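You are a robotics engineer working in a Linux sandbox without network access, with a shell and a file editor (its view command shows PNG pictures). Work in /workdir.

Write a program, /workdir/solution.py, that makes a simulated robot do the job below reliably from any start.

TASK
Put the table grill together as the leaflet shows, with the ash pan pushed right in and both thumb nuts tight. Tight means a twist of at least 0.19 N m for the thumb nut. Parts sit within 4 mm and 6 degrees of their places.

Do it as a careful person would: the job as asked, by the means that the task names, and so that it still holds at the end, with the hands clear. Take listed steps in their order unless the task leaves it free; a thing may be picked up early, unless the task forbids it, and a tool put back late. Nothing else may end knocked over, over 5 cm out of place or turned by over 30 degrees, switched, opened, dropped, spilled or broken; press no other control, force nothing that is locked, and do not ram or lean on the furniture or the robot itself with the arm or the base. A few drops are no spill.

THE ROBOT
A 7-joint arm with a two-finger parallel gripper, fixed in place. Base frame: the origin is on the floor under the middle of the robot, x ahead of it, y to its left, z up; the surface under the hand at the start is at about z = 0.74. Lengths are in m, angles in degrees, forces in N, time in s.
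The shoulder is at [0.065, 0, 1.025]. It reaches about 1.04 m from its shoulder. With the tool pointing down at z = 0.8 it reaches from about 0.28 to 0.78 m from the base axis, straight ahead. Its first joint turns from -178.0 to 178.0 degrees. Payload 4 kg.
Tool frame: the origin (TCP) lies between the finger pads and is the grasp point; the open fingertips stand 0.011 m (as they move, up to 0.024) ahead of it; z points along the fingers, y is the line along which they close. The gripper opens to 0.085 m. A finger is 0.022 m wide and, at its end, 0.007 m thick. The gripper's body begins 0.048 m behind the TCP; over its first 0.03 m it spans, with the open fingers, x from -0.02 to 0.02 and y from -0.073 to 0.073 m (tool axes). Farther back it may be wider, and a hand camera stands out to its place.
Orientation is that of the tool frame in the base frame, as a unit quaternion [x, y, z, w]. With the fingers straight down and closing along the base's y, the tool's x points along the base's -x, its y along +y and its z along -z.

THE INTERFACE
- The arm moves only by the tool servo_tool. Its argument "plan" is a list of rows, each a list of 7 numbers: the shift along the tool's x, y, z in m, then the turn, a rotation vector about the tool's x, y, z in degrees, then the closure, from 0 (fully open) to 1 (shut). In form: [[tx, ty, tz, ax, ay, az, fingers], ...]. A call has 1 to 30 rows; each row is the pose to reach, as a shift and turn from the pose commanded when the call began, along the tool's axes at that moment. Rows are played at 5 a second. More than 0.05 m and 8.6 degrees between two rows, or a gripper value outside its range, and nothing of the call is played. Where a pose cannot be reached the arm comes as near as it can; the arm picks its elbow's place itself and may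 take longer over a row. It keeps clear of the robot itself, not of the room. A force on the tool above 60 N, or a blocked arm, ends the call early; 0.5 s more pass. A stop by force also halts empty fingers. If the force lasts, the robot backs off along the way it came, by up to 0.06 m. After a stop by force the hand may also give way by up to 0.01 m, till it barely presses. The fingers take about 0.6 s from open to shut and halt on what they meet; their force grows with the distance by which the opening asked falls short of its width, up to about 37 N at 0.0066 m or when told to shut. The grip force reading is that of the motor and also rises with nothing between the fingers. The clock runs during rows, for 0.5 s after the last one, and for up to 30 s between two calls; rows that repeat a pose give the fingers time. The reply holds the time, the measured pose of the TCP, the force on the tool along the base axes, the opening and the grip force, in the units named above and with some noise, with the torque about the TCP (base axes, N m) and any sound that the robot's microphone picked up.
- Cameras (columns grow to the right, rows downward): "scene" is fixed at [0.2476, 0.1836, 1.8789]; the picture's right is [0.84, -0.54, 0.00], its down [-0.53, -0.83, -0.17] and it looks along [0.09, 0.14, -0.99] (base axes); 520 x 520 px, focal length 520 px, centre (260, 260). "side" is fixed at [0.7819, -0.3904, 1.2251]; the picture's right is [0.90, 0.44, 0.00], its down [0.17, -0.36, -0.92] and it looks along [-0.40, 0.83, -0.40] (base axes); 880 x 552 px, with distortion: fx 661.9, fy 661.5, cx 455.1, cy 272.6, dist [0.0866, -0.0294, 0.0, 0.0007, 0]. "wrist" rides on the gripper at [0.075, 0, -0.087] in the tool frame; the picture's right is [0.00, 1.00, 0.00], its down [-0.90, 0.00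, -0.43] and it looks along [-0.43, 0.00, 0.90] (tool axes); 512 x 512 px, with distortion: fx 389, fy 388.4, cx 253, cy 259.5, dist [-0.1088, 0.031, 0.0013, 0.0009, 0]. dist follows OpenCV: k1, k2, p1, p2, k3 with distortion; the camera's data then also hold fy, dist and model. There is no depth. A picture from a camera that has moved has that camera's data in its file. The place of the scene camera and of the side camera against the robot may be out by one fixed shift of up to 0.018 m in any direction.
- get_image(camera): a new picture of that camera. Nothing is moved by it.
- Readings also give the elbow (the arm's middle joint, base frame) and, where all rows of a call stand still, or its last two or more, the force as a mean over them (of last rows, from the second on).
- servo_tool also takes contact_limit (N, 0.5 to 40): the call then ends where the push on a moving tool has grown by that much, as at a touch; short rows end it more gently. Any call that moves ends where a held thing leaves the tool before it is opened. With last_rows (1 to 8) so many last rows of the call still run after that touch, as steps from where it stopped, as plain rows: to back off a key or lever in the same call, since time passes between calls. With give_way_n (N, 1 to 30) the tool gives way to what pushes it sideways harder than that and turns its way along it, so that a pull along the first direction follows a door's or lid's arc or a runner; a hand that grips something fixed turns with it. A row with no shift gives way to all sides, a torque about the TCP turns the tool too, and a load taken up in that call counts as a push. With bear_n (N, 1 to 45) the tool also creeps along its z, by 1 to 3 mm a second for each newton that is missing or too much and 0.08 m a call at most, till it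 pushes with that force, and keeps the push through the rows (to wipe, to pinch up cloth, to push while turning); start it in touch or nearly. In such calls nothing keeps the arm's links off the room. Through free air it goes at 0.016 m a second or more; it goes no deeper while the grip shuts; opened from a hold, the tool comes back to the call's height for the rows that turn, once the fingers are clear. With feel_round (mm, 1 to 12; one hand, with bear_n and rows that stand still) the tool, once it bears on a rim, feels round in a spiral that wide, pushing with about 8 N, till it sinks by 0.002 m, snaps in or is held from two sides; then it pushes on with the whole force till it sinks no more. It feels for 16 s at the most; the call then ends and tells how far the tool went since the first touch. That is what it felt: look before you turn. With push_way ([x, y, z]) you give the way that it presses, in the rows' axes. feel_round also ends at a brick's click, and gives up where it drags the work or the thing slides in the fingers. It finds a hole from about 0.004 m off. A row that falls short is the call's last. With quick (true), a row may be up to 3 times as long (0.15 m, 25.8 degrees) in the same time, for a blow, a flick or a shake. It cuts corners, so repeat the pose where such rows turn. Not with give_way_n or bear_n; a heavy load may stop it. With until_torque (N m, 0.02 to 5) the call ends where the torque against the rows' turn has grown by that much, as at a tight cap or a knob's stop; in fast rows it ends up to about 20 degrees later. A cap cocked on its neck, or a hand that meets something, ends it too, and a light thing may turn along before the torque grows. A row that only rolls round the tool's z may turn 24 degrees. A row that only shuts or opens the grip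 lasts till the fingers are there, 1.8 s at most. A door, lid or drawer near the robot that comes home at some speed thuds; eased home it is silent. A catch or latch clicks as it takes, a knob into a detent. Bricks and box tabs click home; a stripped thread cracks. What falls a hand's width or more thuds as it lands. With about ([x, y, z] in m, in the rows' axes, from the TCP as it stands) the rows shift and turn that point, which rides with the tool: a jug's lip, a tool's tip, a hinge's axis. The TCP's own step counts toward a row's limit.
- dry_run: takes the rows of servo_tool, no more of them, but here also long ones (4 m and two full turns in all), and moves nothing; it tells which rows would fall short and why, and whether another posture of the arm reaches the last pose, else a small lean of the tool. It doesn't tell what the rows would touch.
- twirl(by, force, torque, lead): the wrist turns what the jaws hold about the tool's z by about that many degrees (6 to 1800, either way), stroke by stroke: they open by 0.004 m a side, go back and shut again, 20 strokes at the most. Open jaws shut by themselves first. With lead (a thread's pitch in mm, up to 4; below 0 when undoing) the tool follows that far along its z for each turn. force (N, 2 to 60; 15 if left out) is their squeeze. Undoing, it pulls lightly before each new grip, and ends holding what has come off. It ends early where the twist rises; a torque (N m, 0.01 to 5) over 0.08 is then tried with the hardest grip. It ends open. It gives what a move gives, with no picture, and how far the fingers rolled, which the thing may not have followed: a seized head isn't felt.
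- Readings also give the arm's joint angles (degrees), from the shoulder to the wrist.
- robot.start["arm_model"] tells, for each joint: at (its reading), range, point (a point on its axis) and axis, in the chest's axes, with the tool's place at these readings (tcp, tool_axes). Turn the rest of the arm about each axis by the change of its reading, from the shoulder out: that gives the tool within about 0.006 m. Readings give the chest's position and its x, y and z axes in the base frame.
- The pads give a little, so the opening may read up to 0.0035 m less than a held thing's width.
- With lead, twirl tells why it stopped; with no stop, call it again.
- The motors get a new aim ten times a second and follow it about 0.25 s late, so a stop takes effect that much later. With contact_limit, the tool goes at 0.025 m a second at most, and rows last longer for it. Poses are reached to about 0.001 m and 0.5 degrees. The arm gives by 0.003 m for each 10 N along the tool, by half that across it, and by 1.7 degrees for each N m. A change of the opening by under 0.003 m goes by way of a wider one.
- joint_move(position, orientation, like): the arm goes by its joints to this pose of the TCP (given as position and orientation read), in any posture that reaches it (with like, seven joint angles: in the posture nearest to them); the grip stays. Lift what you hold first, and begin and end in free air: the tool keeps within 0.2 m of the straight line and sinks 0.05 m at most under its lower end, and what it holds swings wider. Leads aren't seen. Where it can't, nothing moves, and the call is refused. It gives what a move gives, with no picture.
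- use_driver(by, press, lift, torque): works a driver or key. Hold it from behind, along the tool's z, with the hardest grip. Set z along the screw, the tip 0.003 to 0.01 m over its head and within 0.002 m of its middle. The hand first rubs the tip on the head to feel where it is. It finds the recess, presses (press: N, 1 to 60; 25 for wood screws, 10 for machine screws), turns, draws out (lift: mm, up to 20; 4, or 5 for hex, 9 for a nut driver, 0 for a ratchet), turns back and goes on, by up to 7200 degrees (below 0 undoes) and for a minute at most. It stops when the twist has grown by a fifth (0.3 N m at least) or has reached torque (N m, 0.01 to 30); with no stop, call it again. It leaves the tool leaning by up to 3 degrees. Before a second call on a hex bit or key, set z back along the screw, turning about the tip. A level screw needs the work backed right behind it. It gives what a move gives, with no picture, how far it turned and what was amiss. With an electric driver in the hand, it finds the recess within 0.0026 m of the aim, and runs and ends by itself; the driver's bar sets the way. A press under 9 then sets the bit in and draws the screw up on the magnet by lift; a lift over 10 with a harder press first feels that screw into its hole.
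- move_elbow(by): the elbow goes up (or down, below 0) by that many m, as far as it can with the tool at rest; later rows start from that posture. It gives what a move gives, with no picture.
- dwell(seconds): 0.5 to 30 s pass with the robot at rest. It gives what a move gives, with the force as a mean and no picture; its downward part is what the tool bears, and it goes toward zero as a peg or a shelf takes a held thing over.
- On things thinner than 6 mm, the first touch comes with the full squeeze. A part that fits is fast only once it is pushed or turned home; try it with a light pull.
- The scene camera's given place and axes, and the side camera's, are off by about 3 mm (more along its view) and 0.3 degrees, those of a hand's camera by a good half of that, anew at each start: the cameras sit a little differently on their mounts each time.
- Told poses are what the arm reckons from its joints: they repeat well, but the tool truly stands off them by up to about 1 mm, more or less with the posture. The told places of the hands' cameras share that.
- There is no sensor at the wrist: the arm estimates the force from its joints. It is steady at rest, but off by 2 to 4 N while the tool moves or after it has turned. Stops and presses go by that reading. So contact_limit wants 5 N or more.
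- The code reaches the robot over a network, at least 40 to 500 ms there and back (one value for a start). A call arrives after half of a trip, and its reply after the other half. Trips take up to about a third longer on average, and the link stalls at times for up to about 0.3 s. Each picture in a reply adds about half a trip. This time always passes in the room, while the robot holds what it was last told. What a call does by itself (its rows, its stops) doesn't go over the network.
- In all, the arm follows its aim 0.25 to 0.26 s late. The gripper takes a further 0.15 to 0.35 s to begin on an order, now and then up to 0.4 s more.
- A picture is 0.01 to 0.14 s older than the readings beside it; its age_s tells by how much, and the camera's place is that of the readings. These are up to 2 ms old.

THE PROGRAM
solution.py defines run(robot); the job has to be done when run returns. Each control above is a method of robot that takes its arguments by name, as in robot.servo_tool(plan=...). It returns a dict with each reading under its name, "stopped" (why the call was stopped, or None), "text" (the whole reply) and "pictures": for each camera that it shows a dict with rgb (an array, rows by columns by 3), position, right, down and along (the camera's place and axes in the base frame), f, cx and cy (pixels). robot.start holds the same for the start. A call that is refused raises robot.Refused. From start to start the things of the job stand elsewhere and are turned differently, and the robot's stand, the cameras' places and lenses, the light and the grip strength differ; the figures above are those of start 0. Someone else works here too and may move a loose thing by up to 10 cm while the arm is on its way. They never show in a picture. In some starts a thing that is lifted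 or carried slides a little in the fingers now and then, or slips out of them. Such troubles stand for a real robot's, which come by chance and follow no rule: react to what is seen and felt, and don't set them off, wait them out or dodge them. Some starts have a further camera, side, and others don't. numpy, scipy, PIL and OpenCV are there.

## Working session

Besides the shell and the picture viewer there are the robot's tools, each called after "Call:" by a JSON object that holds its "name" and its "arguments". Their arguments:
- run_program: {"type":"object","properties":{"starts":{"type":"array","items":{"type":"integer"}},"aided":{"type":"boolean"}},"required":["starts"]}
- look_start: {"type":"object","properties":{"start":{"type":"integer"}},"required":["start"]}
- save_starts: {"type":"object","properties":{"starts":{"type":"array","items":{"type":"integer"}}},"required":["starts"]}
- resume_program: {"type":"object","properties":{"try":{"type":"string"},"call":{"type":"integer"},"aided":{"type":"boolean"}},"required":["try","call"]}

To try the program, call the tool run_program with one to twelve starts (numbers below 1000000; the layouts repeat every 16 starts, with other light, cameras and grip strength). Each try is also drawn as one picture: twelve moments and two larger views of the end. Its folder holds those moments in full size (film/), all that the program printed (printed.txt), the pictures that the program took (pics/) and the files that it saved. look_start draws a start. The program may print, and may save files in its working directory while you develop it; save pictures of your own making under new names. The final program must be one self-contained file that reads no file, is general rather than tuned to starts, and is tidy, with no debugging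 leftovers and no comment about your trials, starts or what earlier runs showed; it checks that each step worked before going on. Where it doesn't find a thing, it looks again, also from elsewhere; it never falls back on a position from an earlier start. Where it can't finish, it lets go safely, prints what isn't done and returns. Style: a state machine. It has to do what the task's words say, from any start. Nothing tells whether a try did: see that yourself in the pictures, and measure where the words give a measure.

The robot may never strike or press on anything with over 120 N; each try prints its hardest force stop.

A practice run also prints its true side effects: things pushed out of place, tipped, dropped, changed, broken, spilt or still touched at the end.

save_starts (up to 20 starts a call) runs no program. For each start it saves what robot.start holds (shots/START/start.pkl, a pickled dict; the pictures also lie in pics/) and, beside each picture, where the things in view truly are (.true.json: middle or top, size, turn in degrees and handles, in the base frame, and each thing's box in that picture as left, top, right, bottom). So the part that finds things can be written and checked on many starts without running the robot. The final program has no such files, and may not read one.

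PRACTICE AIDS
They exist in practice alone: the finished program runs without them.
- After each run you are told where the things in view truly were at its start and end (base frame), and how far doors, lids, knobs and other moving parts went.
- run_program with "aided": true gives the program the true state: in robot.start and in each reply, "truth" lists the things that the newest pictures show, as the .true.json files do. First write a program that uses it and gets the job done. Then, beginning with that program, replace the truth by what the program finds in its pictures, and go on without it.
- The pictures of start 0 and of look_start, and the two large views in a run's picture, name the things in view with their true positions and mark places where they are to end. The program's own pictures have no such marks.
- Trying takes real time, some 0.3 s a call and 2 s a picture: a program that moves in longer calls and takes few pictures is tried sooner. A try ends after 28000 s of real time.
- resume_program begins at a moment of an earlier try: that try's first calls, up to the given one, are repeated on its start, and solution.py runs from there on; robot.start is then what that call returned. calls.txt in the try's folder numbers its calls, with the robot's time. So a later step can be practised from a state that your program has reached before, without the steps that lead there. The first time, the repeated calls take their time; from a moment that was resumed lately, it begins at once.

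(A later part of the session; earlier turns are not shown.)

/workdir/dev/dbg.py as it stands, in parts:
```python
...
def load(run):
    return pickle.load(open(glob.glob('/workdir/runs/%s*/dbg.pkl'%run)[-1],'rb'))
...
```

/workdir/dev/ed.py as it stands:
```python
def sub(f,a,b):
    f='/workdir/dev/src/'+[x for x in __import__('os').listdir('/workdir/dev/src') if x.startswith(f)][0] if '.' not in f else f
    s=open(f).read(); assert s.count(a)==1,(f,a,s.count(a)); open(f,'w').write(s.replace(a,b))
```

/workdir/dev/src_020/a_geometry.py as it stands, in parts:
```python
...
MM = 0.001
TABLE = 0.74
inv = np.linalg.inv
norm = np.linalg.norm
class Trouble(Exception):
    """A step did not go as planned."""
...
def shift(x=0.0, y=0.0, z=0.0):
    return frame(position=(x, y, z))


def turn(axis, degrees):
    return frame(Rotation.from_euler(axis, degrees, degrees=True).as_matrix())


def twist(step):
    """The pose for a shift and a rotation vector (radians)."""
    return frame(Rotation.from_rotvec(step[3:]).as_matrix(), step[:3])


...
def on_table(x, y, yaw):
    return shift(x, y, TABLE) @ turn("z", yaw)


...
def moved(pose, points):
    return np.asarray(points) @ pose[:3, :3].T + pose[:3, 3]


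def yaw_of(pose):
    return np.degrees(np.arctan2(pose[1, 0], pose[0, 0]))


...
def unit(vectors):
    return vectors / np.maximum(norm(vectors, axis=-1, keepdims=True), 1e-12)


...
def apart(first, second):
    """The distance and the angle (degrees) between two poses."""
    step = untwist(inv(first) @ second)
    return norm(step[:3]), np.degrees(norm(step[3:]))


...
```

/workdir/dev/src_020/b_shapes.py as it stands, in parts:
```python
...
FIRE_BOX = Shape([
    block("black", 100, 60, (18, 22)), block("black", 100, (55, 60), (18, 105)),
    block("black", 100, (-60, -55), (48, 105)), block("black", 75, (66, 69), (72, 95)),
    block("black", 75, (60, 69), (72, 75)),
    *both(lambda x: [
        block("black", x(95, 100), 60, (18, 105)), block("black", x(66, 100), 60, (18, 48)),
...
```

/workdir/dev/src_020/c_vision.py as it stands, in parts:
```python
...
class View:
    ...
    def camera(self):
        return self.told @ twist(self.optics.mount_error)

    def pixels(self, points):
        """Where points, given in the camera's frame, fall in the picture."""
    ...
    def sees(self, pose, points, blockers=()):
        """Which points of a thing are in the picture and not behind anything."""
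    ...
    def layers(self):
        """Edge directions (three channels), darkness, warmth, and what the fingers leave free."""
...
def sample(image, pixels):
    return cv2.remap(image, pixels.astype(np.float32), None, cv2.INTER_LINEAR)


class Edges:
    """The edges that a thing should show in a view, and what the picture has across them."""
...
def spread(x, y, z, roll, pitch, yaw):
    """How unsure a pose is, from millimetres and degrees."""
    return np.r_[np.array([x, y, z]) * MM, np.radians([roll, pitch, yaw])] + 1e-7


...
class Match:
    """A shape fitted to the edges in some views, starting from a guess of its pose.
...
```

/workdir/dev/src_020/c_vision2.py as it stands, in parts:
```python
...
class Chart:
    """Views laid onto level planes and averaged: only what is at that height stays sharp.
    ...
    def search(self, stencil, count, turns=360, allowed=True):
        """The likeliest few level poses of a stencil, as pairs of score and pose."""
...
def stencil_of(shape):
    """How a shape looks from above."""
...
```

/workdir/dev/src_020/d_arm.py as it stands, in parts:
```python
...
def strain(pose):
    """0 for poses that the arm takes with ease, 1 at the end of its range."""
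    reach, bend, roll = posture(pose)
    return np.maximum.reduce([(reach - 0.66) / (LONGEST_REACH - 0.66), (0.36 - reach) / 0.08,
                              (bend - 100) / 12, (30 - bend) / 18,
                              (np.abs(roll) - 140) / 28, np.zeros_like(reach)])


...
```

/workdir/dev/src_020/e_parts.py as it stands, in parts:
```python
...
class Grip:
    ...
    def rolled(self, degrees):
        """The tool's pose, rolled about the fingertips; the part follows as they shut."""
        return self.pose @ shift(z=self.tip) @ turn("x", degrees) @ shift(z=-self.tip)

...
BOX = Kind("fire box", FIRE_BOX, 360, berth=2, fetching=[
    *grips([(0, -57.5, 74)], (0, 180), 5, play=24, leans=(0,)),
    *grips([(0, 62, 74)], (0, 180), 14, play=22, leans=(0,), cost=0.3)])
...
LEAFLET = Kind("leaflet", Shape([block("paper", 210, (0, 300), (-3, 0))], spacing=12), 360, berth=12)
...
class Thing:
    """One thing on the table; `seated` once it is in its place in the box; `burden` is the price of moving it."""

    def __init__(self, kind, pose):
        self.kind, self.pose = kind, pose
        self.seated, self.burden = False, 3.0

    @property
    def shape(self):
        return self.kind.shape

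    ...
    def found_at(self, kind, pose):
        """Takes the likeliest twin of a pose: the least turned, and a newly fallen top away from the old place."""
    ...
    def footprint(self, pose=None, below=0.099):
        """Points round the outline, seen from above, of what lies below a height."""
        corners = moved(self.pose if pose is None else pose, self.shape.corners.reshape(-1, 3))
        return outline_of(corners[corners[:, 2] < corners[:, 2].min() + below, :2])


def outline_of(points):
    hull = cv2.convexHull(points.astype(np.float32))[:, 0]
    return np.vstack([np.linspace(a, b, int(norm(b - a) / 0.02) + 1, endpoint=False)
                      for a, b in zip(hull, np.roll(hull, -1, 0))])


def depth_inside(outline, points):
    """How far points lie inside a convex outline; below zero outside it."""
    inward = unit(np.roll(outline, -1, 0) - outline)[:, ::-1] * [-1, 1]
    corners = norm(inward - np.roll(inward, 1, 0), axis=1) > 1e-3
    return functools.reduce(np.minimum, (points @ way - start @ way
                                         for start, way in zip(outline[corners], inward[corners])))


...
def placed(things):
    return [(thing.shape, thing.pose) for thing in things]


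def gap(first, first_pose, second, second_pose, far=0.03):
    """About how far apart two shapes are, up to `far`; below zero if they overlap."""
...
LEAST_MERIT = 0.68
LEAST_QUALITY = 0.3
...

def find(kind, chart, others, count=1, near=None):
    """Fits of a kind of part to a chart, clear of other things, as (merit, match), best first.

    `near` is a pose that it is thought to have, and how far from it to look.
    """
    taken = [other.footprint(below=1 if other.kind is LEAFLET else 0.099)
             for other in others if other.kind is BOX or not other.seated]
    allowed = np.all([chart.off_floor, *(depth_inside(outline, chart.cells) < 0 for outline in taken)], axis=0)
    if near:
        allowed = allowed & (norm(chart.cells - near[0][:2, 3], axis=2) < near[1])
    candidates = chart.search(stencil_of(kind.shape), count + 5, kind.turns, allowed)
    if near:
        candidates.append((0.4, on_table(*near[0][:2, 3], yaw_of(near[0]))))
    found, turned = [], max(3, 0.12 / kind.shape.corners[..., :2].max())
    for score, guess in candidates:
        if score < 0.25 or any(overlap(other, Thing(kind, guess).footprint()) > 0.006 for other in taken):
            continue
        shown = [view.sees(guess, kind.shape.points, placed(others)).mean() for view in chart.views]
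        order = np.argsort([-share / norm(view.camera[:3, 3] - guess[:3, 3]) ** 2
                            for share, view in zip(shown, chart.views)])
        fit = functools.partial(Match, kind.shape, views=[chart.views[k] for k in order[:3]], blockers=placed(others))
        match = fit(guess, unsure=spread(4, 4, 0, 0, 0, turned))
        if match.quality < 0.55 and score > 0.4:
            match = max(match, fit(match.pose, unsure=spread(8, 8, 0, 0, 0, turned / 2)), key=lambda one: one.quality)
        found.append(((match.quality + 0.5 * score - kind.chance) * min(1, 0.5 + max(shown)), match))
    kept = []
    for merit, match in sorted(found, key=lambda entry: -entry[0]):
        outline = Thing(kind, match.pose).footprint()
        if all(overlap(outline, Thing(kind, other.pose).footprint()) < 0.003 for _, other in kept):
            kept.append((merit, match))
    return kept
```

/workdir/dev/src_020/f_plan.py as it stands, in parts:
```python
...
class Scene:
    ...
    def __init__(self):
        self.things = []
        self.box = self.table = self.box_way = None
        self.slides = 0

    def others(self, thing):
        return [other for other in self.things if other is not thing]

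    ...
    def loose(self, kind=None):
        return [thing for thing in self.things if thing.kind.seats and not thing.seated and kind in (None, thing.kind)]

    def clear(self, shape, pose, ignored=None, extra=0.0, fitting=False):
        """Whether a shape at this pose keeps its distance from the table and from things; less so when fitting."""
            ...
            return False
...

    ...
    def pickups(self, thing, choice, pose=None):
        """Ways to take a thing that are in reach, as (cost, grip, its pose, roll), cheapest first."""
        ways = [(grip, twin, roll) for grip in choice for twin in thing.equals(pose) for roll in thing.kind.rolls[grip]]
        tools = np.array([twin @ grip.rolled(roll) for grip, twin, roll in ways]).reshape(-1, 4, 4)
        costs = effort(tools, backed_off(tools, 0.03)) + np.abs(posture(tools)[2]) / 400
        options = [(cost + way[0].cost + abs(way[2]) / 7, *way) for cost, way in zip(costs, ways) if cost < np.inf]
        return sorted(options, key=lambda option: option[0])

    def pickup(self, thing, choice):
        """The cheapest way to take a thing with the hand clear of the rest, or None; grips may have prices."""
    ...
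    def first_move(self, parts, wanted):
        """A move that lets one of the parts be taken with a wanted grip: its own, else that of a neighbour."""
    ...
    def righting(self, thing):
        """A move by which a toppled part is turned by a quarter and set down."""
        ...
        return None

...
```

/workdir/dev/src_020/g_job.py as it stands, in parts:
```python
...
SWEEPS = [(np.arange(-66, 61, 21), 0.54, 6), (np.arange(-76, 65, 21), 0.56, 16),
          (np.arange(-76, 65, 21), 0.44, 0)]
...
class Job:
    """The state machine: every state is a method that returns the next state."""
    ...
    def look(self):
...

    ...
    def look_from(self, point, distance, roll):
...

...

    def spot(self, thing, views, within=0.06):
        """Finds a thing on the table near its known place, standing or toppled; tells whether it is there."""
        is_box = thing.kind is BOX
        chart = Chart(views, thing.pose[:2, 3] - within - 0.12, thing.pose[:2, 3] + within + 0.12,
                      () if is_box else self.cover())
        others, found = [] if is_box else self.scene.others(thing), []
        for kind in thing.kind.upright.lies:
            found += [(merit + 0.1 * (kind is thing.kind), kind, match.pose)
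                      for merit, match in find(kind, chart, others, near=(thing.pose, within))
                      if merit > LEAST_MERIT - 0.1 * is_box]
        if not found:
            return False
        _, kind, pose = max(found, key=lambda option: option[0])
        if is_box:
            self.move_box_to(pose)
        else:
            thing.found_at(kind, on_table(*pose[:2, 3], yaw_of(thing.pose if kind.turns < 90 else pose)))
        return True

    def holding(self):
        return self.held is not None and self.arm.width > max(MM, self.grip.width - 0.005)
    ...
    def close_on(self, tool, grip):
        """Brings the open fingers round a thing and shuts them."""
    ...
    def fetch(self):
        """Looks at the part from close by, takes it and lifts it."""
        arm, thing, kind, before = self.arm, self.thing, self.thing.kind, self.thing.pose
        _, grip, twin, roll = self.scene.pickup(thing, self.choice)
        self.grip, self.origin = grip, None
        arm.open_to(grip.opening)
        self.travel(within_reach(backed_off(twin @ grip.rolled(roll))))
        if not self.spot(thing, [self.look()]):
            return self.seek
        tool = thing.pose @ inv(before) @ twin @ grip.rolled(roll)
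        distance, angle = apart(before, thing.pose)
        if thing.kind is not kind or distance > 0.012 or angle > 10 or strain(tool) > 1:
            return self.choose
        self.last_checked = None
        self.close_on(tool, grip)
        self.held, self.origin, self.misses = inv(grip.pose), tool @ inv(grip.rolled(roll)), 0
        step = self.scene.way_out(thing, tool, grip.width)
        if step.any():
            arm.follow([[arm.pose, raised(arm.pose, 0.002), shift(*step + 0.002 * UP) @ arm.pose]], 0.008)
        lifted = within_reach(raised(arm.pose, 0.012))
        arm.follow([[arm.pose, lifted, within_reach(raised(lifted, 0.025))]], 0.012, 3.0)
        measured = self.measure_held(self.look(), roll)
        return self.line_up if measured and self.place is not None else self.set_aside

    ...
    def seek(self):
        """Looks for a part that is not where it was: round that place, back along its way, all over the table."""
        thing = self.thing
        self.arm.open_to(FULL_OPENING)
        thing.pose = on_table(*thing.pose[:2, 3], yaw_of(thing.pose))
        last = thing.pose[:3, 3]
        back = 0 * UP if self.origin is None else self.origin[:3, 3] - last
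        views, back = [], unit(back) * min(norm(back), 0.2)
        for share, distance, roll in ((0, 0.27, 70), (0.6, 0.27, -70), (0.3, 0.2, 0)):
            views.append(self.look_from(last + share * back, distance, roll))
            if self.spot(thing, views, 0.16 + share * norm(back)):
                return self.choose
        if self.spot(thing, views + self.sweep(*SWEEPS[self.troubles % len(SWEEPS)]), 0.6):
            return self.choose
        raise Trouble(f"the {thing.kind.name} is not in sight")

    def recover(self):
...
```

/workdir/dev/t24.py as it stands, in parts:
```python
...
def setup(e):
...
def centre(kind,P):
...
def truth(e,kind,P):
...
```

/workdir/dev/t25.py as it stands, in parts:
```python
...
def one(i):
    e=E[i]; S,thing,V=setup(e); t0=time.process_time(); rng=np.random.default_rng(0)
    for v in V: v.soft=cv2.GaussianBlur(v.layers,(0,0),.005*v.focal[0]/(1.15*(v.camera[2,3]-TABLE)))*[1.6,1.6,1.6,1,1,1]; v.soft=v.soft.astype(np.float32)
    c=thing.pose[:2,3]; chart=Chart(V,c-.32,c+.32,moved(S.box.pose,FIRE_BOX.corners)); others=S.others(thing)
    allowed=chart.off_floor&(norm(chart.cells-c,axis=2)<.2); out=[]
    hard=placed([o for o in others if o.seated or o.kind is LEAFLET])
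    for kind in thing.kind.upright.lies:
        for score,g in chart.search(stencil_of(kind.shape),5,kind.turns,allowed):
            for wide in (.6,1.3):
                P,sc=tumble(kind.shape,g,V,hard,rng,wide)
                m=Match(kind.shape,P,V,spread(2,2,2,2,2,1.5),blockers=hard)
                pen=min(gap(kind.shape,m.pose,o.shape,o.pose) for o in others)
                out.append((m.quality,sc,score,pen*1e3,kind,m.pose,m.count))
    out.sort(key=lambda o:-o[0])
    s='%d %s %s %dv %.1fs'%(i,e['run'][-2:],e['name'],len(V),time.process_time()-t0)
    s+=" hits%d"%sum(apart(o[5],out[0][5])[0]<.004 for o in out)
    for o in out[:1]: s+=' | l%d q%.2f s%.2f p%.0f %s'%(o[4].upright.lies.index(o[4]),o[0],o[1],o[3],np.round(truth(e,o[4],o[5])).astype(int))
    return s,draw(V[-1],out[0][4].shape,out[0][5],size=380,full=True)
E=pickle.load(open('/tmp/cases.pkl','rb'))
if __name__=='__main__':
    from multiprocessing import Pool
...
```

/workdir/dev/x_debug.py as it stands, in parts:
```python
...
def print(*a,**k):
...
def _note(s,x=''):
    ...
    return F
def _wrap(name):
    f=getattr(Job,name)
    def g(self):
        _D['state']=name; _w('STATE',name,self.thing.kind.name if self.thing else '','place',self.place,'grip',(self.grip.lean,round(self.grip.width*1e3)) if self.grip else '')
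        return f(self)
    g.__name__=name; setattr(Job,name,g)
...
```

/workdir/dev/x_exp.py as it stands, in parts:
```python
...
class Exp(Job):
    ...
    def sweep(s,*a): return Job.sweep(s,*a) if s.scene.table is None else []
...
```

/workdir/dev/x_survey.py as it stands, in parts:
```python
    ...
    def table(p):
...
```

```bash
cd /workdir/dev; cat > src/c_vision3.py <<'E'
RANDOM = np.random.default_rng(0)


@functools.lru_cache(maxsize=None)
def colour_spots(shape, count=120):
    """Points on the faces of a shape, with the weights that darkness and warmth have there."""
    faces = shape.halves.prod(1, keepdims=True) / shape.halves
    solids, axes = np.divmod(RANDOM.choice(faces.size, count, p=faces.ravel() / faces.sum()), 3)
    shares = RANDOM.uniform(-0.75, 0.75, (count, 3))
    shares[np.arange(count), axes] = RANDOM.choice([-1, 1], count)
    weights = np.c_[0.4 * (shape.paints == "black") - 0.2 * shape.warm, np.where(shape.warm, 0.4, -0.3)]
    return shape.middles[solids] + shares * shape.halves[solids], weights[solids]


def probes(view, shape, pose, blockers):
    """Points of a thing that show in a view, with weights that answer to its edges and colours in the layers."""
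    chosen = RANDOM.permutation(np.flatnonzero(Edges(view, shape, pose, pose, blockers, 0).drawn))[:90]
    points, tangents, relative = shape.points[chosen], shape.tangents[chosen], inv(view.camera) @ pose
    u, v = unit(view.pixels(moved(relative, points + tangents * MM)) - view.pixels(moved(relative, points))).T
    axes = np.abs(tangents).argmax(1)
    shares = np.bincount(axes)[axes] ** -0.6
    by_edge = np.c_[v * v - u * u, -4 * u * v, u * u - v * v] * (shares / shares.sum())[:, None]
    spots, by_colour = colour_spots(shape)
    shown = np.flatnonzero(view.sees(pose, spots, [(shape, pose), *blockers]))[:30]
    weights = np.vstack([np.pad(by_edge, ((0, 0), (0, 3))), np.pad(by_colour[shown] / 30, ((0, 0), (3, 1)))])
    return np.vstack([points, spots[shown]]).astype(np.float32), weights.astype(np.float32)


def suitability(view, poses, points, weights):
    """How well probes suit a view, for an array of poses."""
    if not len(points):
        return np.zeros(len(poses))
    relative = (inv(view.camera) @ poses).astype(np.float32)
    local = points @ relative[:, :3, :3].transpose(0, 2, 1) + relative[:, None, :3, 3]
    return (sample(view.layers, view.pixels(local)) * weights).sum((1, 2))


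def tumble(shape, pose, views, blockers, unsure):
    """Lets a pose on or just above the table drift and tilt to where it best suits the views; gives score and pose."""
    corners, scatter = shape.corners.reshape(-1, 3), np.diag(unsure ** 2)
    for _ in range(4):
        probed = [probes(view, shape, pose, blockers) for view in views]
        for _ in range(3):
            steps = RANDOM.multivariate_normal(np.zeros(6), scatter, 300)
            middle = shift(*moved(pose, corners.mean(0)))
            poses = np.tile(np.eye(4), (len(steps), 1, 1))
            poses[:, :3, :3], poses[:, :3, 3] = Rotation.from_rotvec(steps[:, 3:]).as_matrix(), steps[:, :3]
            poses = middle @ poses @ inv(middle) @ pose
            lowest = (poses[:, 2, :3] @ corners.T).min(1) + poses[:, 2, 3] - TABLE
            for heights in (poses[:, 2, 3], steps[:, 2]):
                heights += np.clip(lowest, 0, 0.025) - lowest
            scores = np.mean([suitability(view, poses, *probe) for view, probe in zip(views, probed)], axis=0)
            best = steps[np.argsort(-scores)[:25]]
            pose, scatter = middle @ twist(best.mean(0)) @ inv(middle) @ pose, 0.8 * np.cov(best.T) + 0.3 * scatter
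    return scores.max(), pose
E
python3 - <<'E'
from ed import *
sub('e_','''        shown = [view.sees(guess, kind.shape.points, placed(others)).mean() for view in chart.views]
        order = np.argsort([-share / norm(view.camera[:3, 3] - guess[:3, 3]) ** 2
                            for share, view in zip(shown, chart.views)])
        fit = functools.partial(Match, kind.shape, views=[chart.views[k] for k in order[:3]], blockers=placed(others))
''','''        views, shown = best_views(kind.shape, guess, chart.views, placed(others))
        fit = functools.partial(Match, kind.shape, views=views, blockers=placed(others))
''')
sub('e_','''min(1, 0.5 + max(shown)), match))''','''min(1, 0.5 + shown), match))''')
sub('e_','''def find(kind, chart''','''def best_views(shape, pose, views, blockers):
    """The three views that show a thing best, and the largest share of it that one shows."""
    shares = np.array([view.sees(pose, shape.points, blockers).mean() for view in views])
    distances = np.array([norm(view.camera[:3, 3] - pose[:3, 3]) for view in views])
    return [views[k] for k in np.argsort(-shares / distances ** 2)[:3]], shares.max()


def find(kind, chart''')
s=open('src/e_parts.py').read()
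s+='''

def find_fallen(kind, chart, others, around, within):
    """Fits of a part that may rest on or against other things, as (merit, match), best first."""
    allowed = chart.off_floor & (norm(chart.cells - around, axis=2) < within)
    for other in others:
        if other.kind is BOX or other.kind is kind:
            allowed &= depth_inside(other.footprint(), chart.cells) < 0.005
    firm, found = placed(other for other in others if other.seated or other.kind is LEAFLET), []
    for _, guess in chart.search(stencil_of(kind.shape), 5, kind.turns, allowed):
        views, _ = best_views(kind.shape, guess, chart.views, firm)
        for wide in (0.6, 1.3, 2.2):
            score, pose = tumble(kind.shape, guess, views, firm, wide * spread(12, 12, 6, 14, 14, 8))
            match = Match(kind.shape, pose, views, spread(2, 2, 2, 2, 2, 1.5), blockers=firm)
            merit = (match.quality + 0.3 * score - kind.chance) * min(1, 0.5 + best_views(kind.shape, pose, views, firm)[1])
            for other in others:
                if gap(kind.shape, match.pose, other.shape, other.pose) < -2 * MM:
                    merit -= 0.5 if other.kind.upright is kind.upright or other.seated else 0.12
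            found.append((merit, match))
    return sorted(found, key=lambda entry: -entry[0])
'''
open('src/e_parts.py','w').write(s)
E
cat > t26.py <<'E'
from t24 import *
E=pickle.load(open('/tmp/cases.pkl','rb'))
def one(i):
    e=E[i]; S,thing,V=setup(e); t0=time.process_time()
    c=thing.pose[:2,3]; chart=Chart(V,c-.32,c+.32,moved(S.box.pose,FIRE_BOX.corners)); others=S.others(thing)
    out=sorted([(m,k,x) for k in thing.kind.upright.lies for m,x in find_fallen(k,chart,others,c,.2)],key=lambda o:-o[0])
    s='%d %s %s %dv %.1fs'%(i,e['run'][-2:],e['name'],len(V),time.process_time()-t0)
    if not out: return s
    b=out[0]; far=[o for o in out if norm(centre(o[1],o[2].pose)-centre(b[1],b[2].pose))>.09][:1]; oth=[o for o in out if o[1] is not b[1]][:1]
    f=lambda o:'l%d m%.2f q%.2f'%(o[1].upright.lies.index(o[1]),o[0],o[2].quality)
    t=truth(e,b[1],b[2].pose)
    return s+' | '+f(b)+' %s'%(np.round(t).astype(int) if t else None)+' far '+' '.join(map(f,far))+' oth '+' '.join(map(f,oth))
if __name__=='__main__':
    from multiprocessing import Pool
    I=[int(a) for a in sys.argv[1:]] or [i for i,e in enumerate(E) if e['drop']]
    for s in Pool(2).imap(one,I): print(s,flush=True)
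E
time python3 t26.py > /tmp/a.txt; sort -k3,4 -s /tmp/a.txt | sed 's/  */ /g'
```

```text
16 50 ash pan 1v 2.3s | l0 m1.06 q0.68 [2 0 0 0] far l0 m0.69 q0.45 oth 
21 50 ash pan 3v 7.1s | l0 m1.06 q0.65 [2 1 0 0] far l0 m0.27 q0.16 oth 
32 51 ash pan 3v 6.9s | l0 m1.11 q0.73 [ 1 53 53 0] far l0 m0.24 q0.14 oth 
47 53 ash pan 1v 3.3s | l0 m1.21 q0.79 [1 1 0 0] far l0 m0.47 q0.30 oth 
59 53 ash pan 3v 7.6s | l0 m1.07 q0.63 [3 4 7 0] far l0 m0.24 q0.17 oth 
65 54 ash pan 1v 2.7s | l0 m1.14 q0.71 [1 1 0 0] far oth 
70 54 ash pan 1v 2.7s | l0 m1.18 q0.74 [1 0 0 1] far oth 
71 54 ash pan 1v 2.3s | l0 m1.18 q0.74 [1 0 0 0] far oth 
92 58 ash pan 1v 3.9s | l0 m1.08 q0.67 [0 1 0 0] far oth 
97 58 ash pan 1v 3.3s | l0 m0.66 q0.40 [42 32 0 -9] far oth 
105 60 ash pan 1v 4.2s | l0 m1.02 q0.65 [2 1 0 0] far oth 
117 61 ash pan 1v 3.5s | l0 m1.16 q0.74 [2 2 0 0] far oth 
123 61 ash pan 1v 3.0s | l0 m1.02 q0.69 [2 1 0 0] far l0 m0.52 q0.36 oth 
134 63 ash pan 1v 4.3s | l0 m1.03 q0.67 [2 2 0 0] far oth 
147 63 ash pan 1v 4.4s | l0 m0.97 q0.65 [7 3 0 0] far l0 m0.43 q0.29 oth 
15 50 coal grate 1v 2.8s | l0 m1.12 q0.71 [ 3 2 0 -1] far l0 m0.85 q0.47 oth 
20 50 coal grate 1v 3.2s | l0 m1.03 q0.68 [2 2 2 0] far oth 
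31 51 coal grate 1v 3.2s | l0 m1.06 q0.67 [2 2 0 0] far l0 m0.67 q0.40 oth 
37 51 coal grate 1v 3.0s | l0 m1.06 q0.69 [2 2 0 0] far l0 m0.81 q0.46 oth 
46 53 coal grate 1v 3.7s | l0 m1.07 q0.68 [3 1 0 0] far l0 m0.76 q0.51 oth 
64 54 coal grate 3v 8.5s | l0 m0.57 q0.36 [226 13 92 -13] far l0 m-0.03 q0.27 oth 
79 57 coal grate 1v 3.6s | l0 m1.23 q0.76 [1 1 0 0] far l0 m0.87 q0.55 oth 
84 57 coal grate 1v 4.4s | l0 m1.20 q0.78 [1 1 0 0] far oth 
91 58 coal grate 2v 8.0s | l0 m1.01 q0.63 [1 2 2 0] far l0 m0.61 q0.38 oth 
96 58 coal grate 3v 10.8s | l0 m1.10 q0.70 [ 2 12 12 0] far l0 m0.59 q0.33 oth 
104 60 coal grate 1v 4.2s | l0 m0.94 q0.57 [1 3 0 0] far oth 
109 60 coal grate 1v 3.1s | l0 m0.94 q0.56 [4 0 0 0] far oth 
116 61 coal grate 1v 4.6s | l0 m1.10 q0.71 [3 1 0 0] far l0 m0.63 q0.34 oth 
122 61 coal grate 3v 11.0s | l0 m1.05 q0.66 [3 3 3 0] far l0 m0.49 q0.34 oth 
133 63 coal grate 3v 10.6s | l0 m0.93 q0.57 [ 1 10 10 0] far l0 m0.59 q0.36 oth 
3 48 cooking grid 3v 10.7s | l0 m1.06 q0.71 [ 1 39 39 0] far l0 m0.34 q0.30 oth 
33 51 cooking grid 1v 3.6s | l0 m1.08 q0.74 [2 1 0 0] far l0 m0.50 q0.34 oth 
40 51 cooking grid 1v 3.4s | l0 m1.05 q0.68 [2 1 0 0] far l0 m0.46 q0.29 oth 
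48 53 cooking grid 3v 10.5s | l0 m1.14 q0.79 [1 4 5 0] far l0 m0.50 q0.32 oth 
66 54 cooking grid 1v 4.4s | l0 m0.93 q0.62 [1 1 0 0] far oth 
73 54 cooking grid 1v 3.9s | l0 m0.97 q0.65 [2 1 0 0] far oth 
80 57 cooking grid 3v 11.7s | l0 m1.01 q0.71 [ 21 2 178 0] far oth 
93 58 cooking grid 1v 5.0s | l0 m1.07 q0.68 [2 0 0 0] far l0 m0.43 q0.26 oth 
135 63 cooking grid 1v 5.2s | l0 m0.82 q0.51 [ 4 3 0 -1] far l0 m0.49 q0.28 oth 
149 63 cooking grid 1v 5.9s | l0 m1.00 q0.68 [1 0 0 0] far l0 m0.40 q0.25 oth 
5 48 fire brick 1v 4.4s | l0 m1.00 q0.70 [ 4 12 0 -1] far l1 m0.79 q0.50 oth l1 m0.79 q0.50
6 48 fire brick 1v 4.9s | l0 m0.96 q0.62 [ 7 15 0 0] far l0 m0.95 q0.60 oth l1 m0.83 q0.49
11 48 fire brick 1v 4.5s | l0 m1.05 q0.68 [ 7 80 75 -24] far l0 m0.86 q0.56 oth l2 m0.99 q0.73
18 50 fire brick 1v 5.1s | l0 m1.18 q0.66 [12 87 90 63] far l0 m0.81 q0.44 oth l2 m0.92 q0.57
35 51 fire brick 1v 5.3s | l0 m0.90 q0.56 [ 4 22 0 0] far l1 m0.78 q0.69 oth l1 m0.88 q0.68
41 51 fire brick 1v 4.7s | l0 m1.00 q0.65 [1 1 0 0] far l0 m0.90 q0.55 oth l1 m0.82 q0.55
42 51 fire brick 1v 4.7s | l1 m0.89 q0.71 [162 58 0 87] far l1 m0.83 q0.65 oth l0 m0.79 q0.56
50 53 fire brick 1v 7.0s | l0 m1.07 q0.59 [15 79 90 63] far l1 m1.02 q0.59 oth l1 m1.02 q0.59
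61 53 fire brick 1v 5.0s | l1 m0.86 q0.63 [160 96 90 3] far l2 m0.78 q0.55 oth l2 m0.81 q0.63
68 54 fire brick 1v 4.7s | l0 m0.94 q0.54 [26 87 90 1] far l1 m0.60 q0.38 oth l2 m0.88 q0.59
74 54 fire brick 1v 7.3s | l0 m0.98 q0.65 [ 4 11 0 0] far l1 m0.72 q0.50 oth l1 m0.72 q0.50
82 57 fire brick 1v 8.5s | l1 m1.11 q0.72 [176 94 0 -88] far l0 m1.03 q0.69 oth l0 m1.03 q0.69
86 57 fire brick 1v 7.3s | l1 m0.92 q0.63 [ 61 109 0 20] far l1 m0.30 q0.12 oth l0 m0.77 q0.45
95 58 fire brick 1v 5.6s | l0 m0.86 q0.62 [ 5 14 0 -1] far l0 m0.61 q0.46 oth l1 m0.70 q0.41
100 58 fire brick 1v 6.9s | l0 m0.98 q0.58 [6 6 0 0] far l1 m0.85 q0.55 oth l1 m0.89 q0.58
107 60 fire brick 1v 7.3s | l0 m1.06 q0.74 [1 2 0 0] far l0 m0.57 q0.36 oth l2 m0.72 q0.56
111 60 fire brick 1v 7.9s | l2 m0.85 q0.67 [251 87 0 -49] far l1 m0.82 q0.50 oth l1 m0.82 q0.50
120 61 fire brick 1v 6.2s | l1 m0.84 q0.51 [168 90 0 -21] far l0 m0.74 q0.47 oth l0 m0.74 q0.47
125 61 fire brick 1v 7.7s | l0 m0.78 q0.39 [211 27 0 -21] far l0 m0.76 q0.47 oth l1 m0.75 q0.41
145 63 fire brick 1v 8.1s | l0 m0.93 q0.48 [ 9 98 90 11] far l0 m0.70 q0.51 oth l2 m0.90 q0.60
150 63 fire brick 1v 6.5s | l0 m0.77 q0.43 [ 24 88 90 -34] far l0 m0.38 q0.00 oth l1 m0.74 q0.46
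4 48 handle 1v 5.4s | l0 m1.02 q0.68 [4 1 0 0] far l1 m1.01 q0.75 oth l1 m1.01 q0.75
8 48 handle 1v 4.1s | l0 m1.14 q0.84 [ 3 21 19 1] far l1 m0.82 q0.71 oth l1 m0.82 q0.71
14 50 handle 1v 4.7s | l0 m1.06 q0.74 [2 3 0 0] far l2 m0.63 q0.44 oth l1 m0.89 q0.75
17 50 handle 1v 5.3s | l0 m1.09 q0.72 [11 16 0 0] far l2 m0.80 q0.58 oth l2 m0.89 q0.64
29 51 handle 1v 5.8s | l0 m1.04 q0.74 [2 0 0 0] far l1 m0.75 q0.59 oth l1 m0.80 q0.60
34 51 handle 1v 5.7s | l0 m1.17 q0.77 [1 2 0 0] far l2 m0.47 q0.30 oth l1 m0.94 q0.57
38 51 handle 1v 5.2s | l0 m1.15 q0.74 [3 4 0 0] far l2 m0.51 q0.43 oth l1 m0.87 q0.63
39 51 handle 1v 5.7s | l0 m1.08 q0.71 [3 4 0 1] far l2 m0.68 q0.54 oth l1 m0.92 q0.61
45 53 handle 1v 6.3s | l0 m1.05 q0.77 [2 1 0 0] far l1 m0.63 q0.55 oth l1 m0.75 q0.52
49 53 handle 1v 7.7s | l0 m0.99 q0.58 [11 15 0 -1] far l2 m0.70 q0.52 oth l1 m0.97 q0.65
60 53 handle 1v 5.6s | l1 m1.00 q0.62 [ 23 97 90 -74] far l1 m0.74 q0.50 oth l2 m0.59 q0.45
62 53 handle 1v 5.8s | l0 m1.01 q0.67 [4 6 0 0] far l0 m0.57 q0.37 oth l1 m0.86 q0.59
63 54 handle 1v 5.1s | l1 m0.80 q0.51 [247 98 180 42] far l2 m0.62 q0.44 oth l2 m0.62 q0.44
67 54 handle 1v 5.2s | l1 m0.96 q0.61 [56 84 0 12] far l1 m0.76 q0.56 oth l0 m0.74 q0.51
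72 54 handle 1v 5.9s | l0 m0.89 q0.60 [2 2 0 0] far l0 m0.78 q0.56 oth l1 m0.78 q0.58
75 54 handle 1v 6.9s | l0 m0.98 q0.66 [2 1 0 0] far l0 m0.84 q0.56 oth l1 m0.89 q0.60
78 57 handle 1v 6.9s | l1 m0.98 q0.73 [41 75 0 -3] far l1 m0.68 q0.49 oth l0 m0.97 q0.62
81 57 handle 1v 7.2s | l2 m0.98 q0.72 [ 2 180 180 0] far l1 m0.89 q0.65 oth l1 m0.89 q0.65
85 57 handle 1v 7.0s | l0 m1.23 q0.81 [1 1 0 0] far l1 m0.67 q0.55 oth l1 m1.12 q0.76
87 57 handle 1v 8.1s | l0 m1.04 q0.77 [3 4 0 0] far l1 m1.00 q0.68 oth l1 m1.00 q0.68
90 58 handle 1v 6.3s | l0 m0.91 q0.56 [13 12 0 -4] far l2 m0.77 q0.50 oth l1 m0.90 q0.53
94 58 handle 1v 8.3s | l1 m0.90 q0.60 [ 46 79 6 -23] far l2 m0.69 q0.41 oth l0 m0.88 q0.57
103 60 handle 1v 5.3s | l0 m0.95 q0.66 [1 1 0 0] far l1 m0.63 q0.50 oth l1 m0.88 q0.62
106 60 handle 1v 7.2s | l0 m0.89 q0.62 [2 2 0 0] far l1 m0.65 q0.53 oth l1 m0.82 q0.58
112 60 handle 1v 10.0s | l0 m0.94 q0.66 [ 1 0 0 -1] far l2 m0.88 q0.66 oth l2 m0.88 q0.66
115 61 handle 1v 9.8s | l0 m1.03 q0.71 [3 2 0 0] far l2 m1.02 q0.60 oth l2 m1.02 q0.60
118 61 handle 1v 7.5s | l1 m0.99 q0.74 [46 80 0 54] far l1 m0.84 q0.62 oth l0 m0.94 q0.63
119 61 handle 1v 8.1s | l1 m0.95 q0.67 [ 60 82 90 -28] far l1 m0.72 q0.53 oth l2 m0.74 q0.45
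124 61 handle 1v 6.7s | l0 m0.99 q0.66 [ 2 1 0 -1] far l1 m0.61 q0.55 oth l1 m0.87 q0.50
126 61 handle 1v 7.5s | l0 m1.08 q0.69 [2 4 0 0] far l1 m0.92 q0.59 oth l1 m0.92 q0.59
129 63 handle 1v 7.7s | l0 m0.80 q0.55 [4 6 0 0] far l1 m0.67 q0.51 oth l1 m0.67 q0.51
144 63 handle 1v 8.3s | l0 m0.94 q0.68 [2 3 0 0] far l2 m0.82 q0.65 oth l1 m0.85 q0.64
152 63 handle 1v 7.2s | l0 m0.91 q0.64 [ 3 3 0 -1] far l1 m0.78 q0.62 oth l1 m0.78 q0.62
0 48 handle 3v 13.5s | l0 m1.18 q0.84 [1 1 0 0] far l2 m0.59 q0.43 oth l1 m0.74 q0.51
22 50 handle 3v 13.7s | l0 m1.21 q0.84 [ 1 14 13 0] far l0 m0.39 q0.22 oth l1 m1.16 q0.82
43 51 handle 3v 12.0s | l2 m0.90 q0.68 [ 2 174 173 1] far l1 m0.53 q0.42 oth l1 m0.53 q0.42
98 58 handle 3v 19.0s | l0 m1.02 q0.71 [ 1 11 12 0] far l0 m0.70 q0.41 oth l2 m0.60 q0.65
110 60 handle 3v 12.8s | l0 m1.05 q0.71 [1 2 0 0] far l1 m0.71 q0.49 oth l1 m0.71 q0.49
148 63 handle 3v 16.0s | l2 m0.73 q0.56 [ 2 179 180 0] far l1 m0.49 q0.63 oth l1 m0.49 q0.63
12 48 thumb nut 2v 7.9s | l0 m0.54 q0.85 [ 2 6 0 -34] far l0 m0.52 q0.49 oth l2 m0.51 q0.35
13 48 thumb nut 1v 4.3s | l1 m1.01 q0.86 [ 4 17 0 66] far l2 m0.44 q0.38 oth l0 m1.00 q0.80
44 51 thumb nut 1v 4.3s | l1 m1.02 q0.86 [ 6 18 0 -59] far l2 m0.40 q0.34 oth l0 m1.01 q0.84
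76 54 thumb nut 1v 4.5s | l0 m1.02 q0.88 [ 3 13 0 -78] far l1 m0.70 q0.62 oth l1 m0.94 q0.77
77 54 thumb nut 1v 4.4s | l0 m0.85 q0.73 [ 6 43 41 -25] far l0 m0.47 q0.45 oth l1 m0.74 q0.63
88 57 thumb nut 1v 5.4s | l0 m1.00 q0.80 [ 4 9 0 -10] far l1 m0.65 q0.62 oth l1 m1.00 q0.84
89 57 thumb nut 1v 6.6s | l1 m1.09 q0.86 [ 8 20 0 79] far l2 m0.47 q0.44 oth l0 m1.04 q0.84
101 58 thumb nut 1v 6.9s | l1 m0.89 q0.76 [ 3 20 0 -40] far l0 m0.37 q0.39 oth l0 m0.87 q0.71
102 58 thumb nut 1v 6.0s | l1 m0.95 q0.78 [ 6 22 0 -64] far l2 m0.65 q0.42 oth l0 m0.94 q0.75
113 60 thumb nut 1v 6.3s | l1 m0.95 q0.76 [ 1 4 0 -35] far l0 m0.84 q0.64 oth l0 m0.84 q0.64
114 60 thumb nut 1v 7.5s | l0 m0.98 q0.82 [ 4 13 0 -8] far l2 m0.58 q0.34 oth l1 m0.91 q0.77
127 61 thumb nut 1v 6.6s | l1 m1.03 q0.84 [ 4 18 0 -21] far l2 m0.35 q0.57 oth l0 m1.02 q0.82
128 61 thumb nut 1v 6.9s | l0 m0.99 q0.79 [ 6 6 0 -44] far l0 m0.43 q0.75 oth l1 m0.95 q0.77
153 63 thumb nut 1v 7.6s | l1 m1.01 q0.85 [ 7 17 0 29] far l0 m0.60 q0.53 oth l0 m1.00 q0.84
7 48 wind shield 1v 3.7s | l1 m1.01 q0.83 [ 1 90 90 0] far l0 m0.74 q0.51 oth l0 m0.74 q0.51
19 50 wind shield 1v 5.2s | l1 m0.94 q0.66 [ 2 90 90 0] far l0 m0.63 q0.36 oth l0 m0.84 q0.53
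36 51 wind shield 1v 4.9s | l1 m1.03 q0.74 [ 5 90 90 0] far l0 m0.70 q0.52 oth l0 m0.70 q0.52
51 53 wind shield 3v 12.3s | l1 m1.07 q0.78 [ 1 76 75 0] far l1 m0.46 q0.31 oth l0 m0.56 q0.35
69 54 wind shield 1v 4.7s | l0 m1.08 q0.84 [284 60 90 59] far l1 m0.85 q0.68 oth l1 m0.85 q0.68
83 57 wind shield 3v 16.5s | l1 m0.92 q0.81 [ 1 103 77 0] far l0 m0.39 q0.25 oth l0 m0.82 q0.63
108 60 wind shield 1v 6.2s | l1 m0.94 q0.64 [ 7 89 90 0] far l0 m0.89 q0.71 oth l0 m0.89 q0.71
121 61 wind shield 1v 6.1s | l1 m0.82 q0.62 [ 3 90 90 0] far l1 m0.56 q0.43 oth l0 m0.71 q0.50
146 63 wind shield 1v 6.7s | l1 m0.73 q0.54 [ 2 89 90 1] far l0 m0.61 q0.34 oth l0 m0.61 q0.34
real	6m53.491s
user	13m21.275s
sys	0m2.893s
```

```bash
cd /workdir/dev; grep -c "def find_fallen" src/e_parts.py; python3 - <<'E'
from ed import *
s=open('src/e_parts.py').read(); s=s[:s.index('def find_fallen')]+'''def find_fallen(kind, chart, others, around, within):
    """Fits of a part that may rest on or against other things, as (merit, match)."""
    allowed = chart.off_floor & (norm(chart.cells - around, axis=2) < within)
    for other in others:
        if other.kind is BOX or other.kind is kind:
            allowed &= depth_inside(other.footprint(), chart.cells) < 0.005
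    firm, found = placed(other for other in others if other.seated or other.kind is LEAFLET), []
    for (_, guess), wide in itertools.product(chart.search(stencil_of(kind.shape), 5, kind.turns, allowed), (0.6, 1.4)):
        views, shown = best_views(kind.shape, guess, chart.views, firm)
        score, pose = tumble(kind.shape, guess, views, firm, wide * spread(12, 12, 6, 14, 14, 8))
        match = Match(kind.shape, pose, views, spread(2, 2, 2, 2, 2, 1.5), blockers=firm)
        clashes = sum(0.5 if other.seated or other.kind.upright is kind.upright else 0.12 for other in others
                      if gap(kind.shape, match.pose, other.shape, other.pose) < -2.5 * MM)
        merit = (match.quality + 0.3 * score - kind.chance) * min(1, 0.5 + shown) - clashes
        if match.pose[2, 2] > 0.5:
            found.append((merit - 0.08 - 0.1 * np.arccos(min(match.pose[2, 2], 1)), match))
    return found
'''
open('src/e_parts.py','w').write(s)
sub('e_','''    """One thing on the table; `seated` once it is in its place in the box; `burden` is the price of moving it."""
''','''    """One thing on the table.

    It is `seated` once it is in its place in the box, and `traced` while it lies
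    untouched after a search for it; `burden` is the price of moving it.
    """
''')
sub('e_','''        self.seated, self.burden = False, 3.0''','''        self.seated, self.traced, self.burden = False, False, 3.0''')
sub('g_','''    def spot(self, thing, views, within=0.06):
        """Finds a thing on the table near its known place, standing or toppled; tells whether it is there."""
''','''    def spot(self, thing, views, within=0.06, fallen=False):
        """Finds a thing near its known place, standing or toppled, if fallen also askew; tells whether it is there."""
''')
sub('g_','''            found += [(merit + 0.1 * (kind is thing.kind), kind, match.pose)
                      for merit, match in find(kind, chart, others, near=(thing.pose, within))
                      if merit > LEAST_MERIT - 0.1 * is_box]
''','''            fits = find(kind, chart, others, near=(thing.pose, within))
            fits += find_fallen(kind, chart, others, thing.pose[:2, 3], within) if fallen else []
            found += [(merit + 0.1 * (kind is thing.kind), kind, match.pose)
                      for merit, match in fits if merit > LEAST_MERIT - 0.1 * is_box]
''')
sub('g_','''        else:
            thing.found_at(kind, on_table(*pose[:2, 3], yaw_of(thing.pose if kind.turns < 90 else pose)))
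        return True
''','''        else:
            thing.found_at(kind, pose @ turn("z", yaw_of(inv(pose) @ thing.pose) if kind.turns < 90 else 0))
            thing.traced = fallen
        return True

    def confirm(self, thing, views):
        """Tells whether a thing still is just where it is thought to be, as far as the views show it."""
        match = Match(thing.shape, thing.pose, views, spread(1.5, 1.5, 0.4, 0.4, 0.4, 1),
                      blockers=placed(self.scene.others(thing)))
        if match.quality > LEAST_QUALITY:
            thing.pose = match.pose
        return match.quality > LEAST_QUALITY or match.count < 30
''')
sub('g_','''        if not self.spot(thing, [self.look()]):
            return self.seek
        tool = thing.pose @ inv(before) @ twin @ grip.rolled(roll)
        distance, angle = apart(before, thing.pose)
        if thing.kind is not kind or distance > 0.012 or angle > 10 or strain(tool) > 1:
            return self.choose
        self.last_checked = None
        self.close_on(tool, grip)
''','''        if not (self.confirm if thing.traced else self.spot)(thing, [self.look()]) or thing.kind is not kind:
            return self.seek
        tool = thing.pose @ inv(before) @ twin @ grip.rolled(roll)
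        distance, angle = apart(before, thing.pose)
        if distance > 0.012 or angle > 10 or strain(tool) > 1:
            return self.choose
        thing.traced, self.last_checked = False, None
        self.scene.failed_grasps.append(tool)
        self.close_on(tool, grip)
        self.scene.failed_grasps.clear()
''')
sub('g_','''        views, back = [], unit(back) * min(norm(back), 0.2)
        for share, distance, roll in ((0, 0.27, 70), (0.6, 0.27, -70), (0.3, 0.2, 0)):
            views.append(self.look_from(last + share * back, distance, roll))
            if self.spot(thing, views, 0.16 + share * norm(back)):
                return self.choose
        if self.spot(thing, views + self.sweep(*SWEEPS[self.troubles % len(SWEEPS)]), 0.6):
            return self.choose
        raise Trouble(f"the {thing.kind.name} is not in sight")
''','''        back = unit(back) * min(norm(back), 0.2)
        views = [self.look_from(last + share * back, distance, roll)
                 for share, distance, roll in ((0, 0.27, 70), (0.3, 0.2, 0), (0.6, 0.27, -70))]
        if not self.spot(thing, views, 0.16 + 0.6 * norm(back), fallen=True):
            if not self.spot(thing, views + self.sweep(*SWEEPS[self.troubles % len(SWEEPS)]), 0.6, fallen=True):
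                raise Trouble(f"the {thing.kind.name} is not in sight")
            return self.seek
        for other in self.scene.loose():
            if other is not thing and norm(other.pose[:3, 3] - last) < 0.18 and not self.confirm(other, views):
                self.spot(other, views, 0.08, fallen=True)
        return self.choose
''')
sub('f_','''        self.slides = 0
''','''        self.slides, self.failed_grasps = 0, []
''')
sub('f_','''        options = [(cost + way[0].cost + abs(way[2]) / 7''','''        for failed in self.failed_grasps:
            change = np.abs(inv(failed) @ tools)
            costs += 2.5 * ((change[:, :3, 3].max(1) < 0.015) & (change[:, 1, 1] > 0.9) & (change[:, 2, 2] > 0.95))
        options = [(cost + way[0].cost + abs(way[2]) / 7''')
sub('/workdir/dev/x_debug.py','''def _wrap(name):''','''_ff=find_fallen
def find_fallen(*a,**k):
    _D['depth']+=1
    try: F=_ff(*a,**k)
    finally: _D['depth']-=1
    for merit,m in sorted(F,key=lambda e:-e[0])[:1]: _note(m,'FALLEN merit %.2f tilt %.0f'%(merit,np.degrees(np.arccos(min(m.pose[2,2],1)))))
    return F
def _wrap(name):''')
E
cat > t27.py <<'E'
from t24 import *
E=pickle.load(open('/tmp/cases.pkl','rb'))
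def one(i):
    e=E[i]; S,thing,V=setup(e); t0=time.process_time()
    J=Job.__new__(Job); J.scene=S; S.table=outline_of(np.vstack([t.footprint(below=.01) for t in S.things]))
    ok=J.spot(thing,V,.2,True)
    s='%d %s %s %dv %.1fs'%(i,e['run'][-2:],e['name'],len(V),time.process_time()-t0)
    if not ok: return s+' LOST'
    s+=' l%d %s'%(thing.kind.upright.lies.index(thing.kind),np.round(truth(e,thing.kind,thing.pose)).astype(int))
    for o in S.loose():
        if o is not thing and norm(o.pose[:2,3]-thing.pose[:2,3])<.18 and not J.confirm(o,V):
            b=o.pose; r=J.spot(o,V,.08,True); t=truth(e,o.kind,o.pose); s+=' [%s %s l%d moved %.0f %s]'%(o.kind.name,r,o.kind.upright.lies.index(o.kind),apart(b,o.pose)[0]*1e3,t and np.round(t).astype(int))
    p=S.pickup(thing,thing.kind.grips)
    s+=' pickup %s'%(p and ('%.1f'%p[0],p[1].lean,p[3]),)
    if thing.kind.becomes: s+=' righting %s'%bool(S.righting(thing) or S.first_move([thing],thing.kind.fitting))
    else: s+=' move %s'%bool(S.first_move([thing],thing.kind.fitting))
    return s
if __name__=='__main__':
    from multiprocessing import Pool
    I=[int(a) for a in sys.argv[1:]] or [i for i,e in enumerate(E) if e['drop'] and len(e['V'])>1]
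    for s in Pool(2).imap(one,I): print(s,flush=True)
E
time python3 t27.py | sed 's/  */ /g'
```

```text
1
0 48 handle 3v 17.9s l0 [1 1 0 0] pickup ('0.3', 0, 0) move True
3 48 cooking grid 3v 8.4s l0 [ 1 39 39 0] pickup ('2.8', 24, 0) move True
12 48 thumb nut 2v 7.5s l1 [ 1 90 90 0] pickup None righting False
21 50 ash pan 3v 6.2s l0 [1 1 0 0] [thumb nut True l0 moved 14 [ 1 0 0 70]] pickup None move False
22 50 handle 3v 18.2s l0 [ 1 14 13 0] pickup ('0.5', 0, 0) move True
32 51 ash pan 3v 6.1s l0 [ 1 53 53 0] pickup None move False
43 51 handle 3v 15.9s l2 [ 2 173 173 1] pickup ('1.2', 0, 0) righting True
48 53 cooking grid 3v 9.4s l0 [1 4 5 0] [thumb nut True l0 moved 17 [ 1 0 0 -74]] pickup ('0.9', 12, 0) move True
51 53 wind shield 3v 14.6s l1 [ 1 76 75 0] pickup ('0.2', -45, 0) righting True
59 53 ash pan 3v 7.1s l0 [3 5 7 0] [wind shield True l1 moved 17 [ 1 90 90 1]] pickup ('0.9', -12, 0) move True
64 54 coal grate 3v 6.0s LOST
80 57 cooking grid 3v 5.8s l0 [ 21 2 178 0] pickup ('0.5', 0, 0) move True
83 57 wind shield 3v 11.3s l1 [ 1 77 77 0] [fire brick False l0 moved 0 [31 0 90 23]] pickup ('1.1', 0, 0) righting True
91 58 coal grate 2v 5.1s l0 [ 3 0 2 -1] pickup ('0.1', 0, 0) move True
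96 58 coal grate 3v 5.6s l0 [ 2 12 12 0] pickup ('0.1', 0, 0) move True
98 58 handle 3v 10.5s l0 [ 1 15 12 0] [coal grate True l0 moved 17 [ 2 12 12 0]] pickup ('1.2', 0, 0) move True
110 60 handle 3v 13.2s l0 [1 1 0 0] pickup ('1.2', 0, 0) move True
122 61 coal grate 3v 12.2s l0 [3 2 3 0] pickup ('0.6', 0, 0) move True
133 63 coal grate 3v 5.0s l0 [ 1 10 10 0] pickup ('0.1', 0, 0) move True
148 63 handle 3v 8.5s LOST
real	2m20.770s
user	4m25.990s
sys	0m1.061s
```

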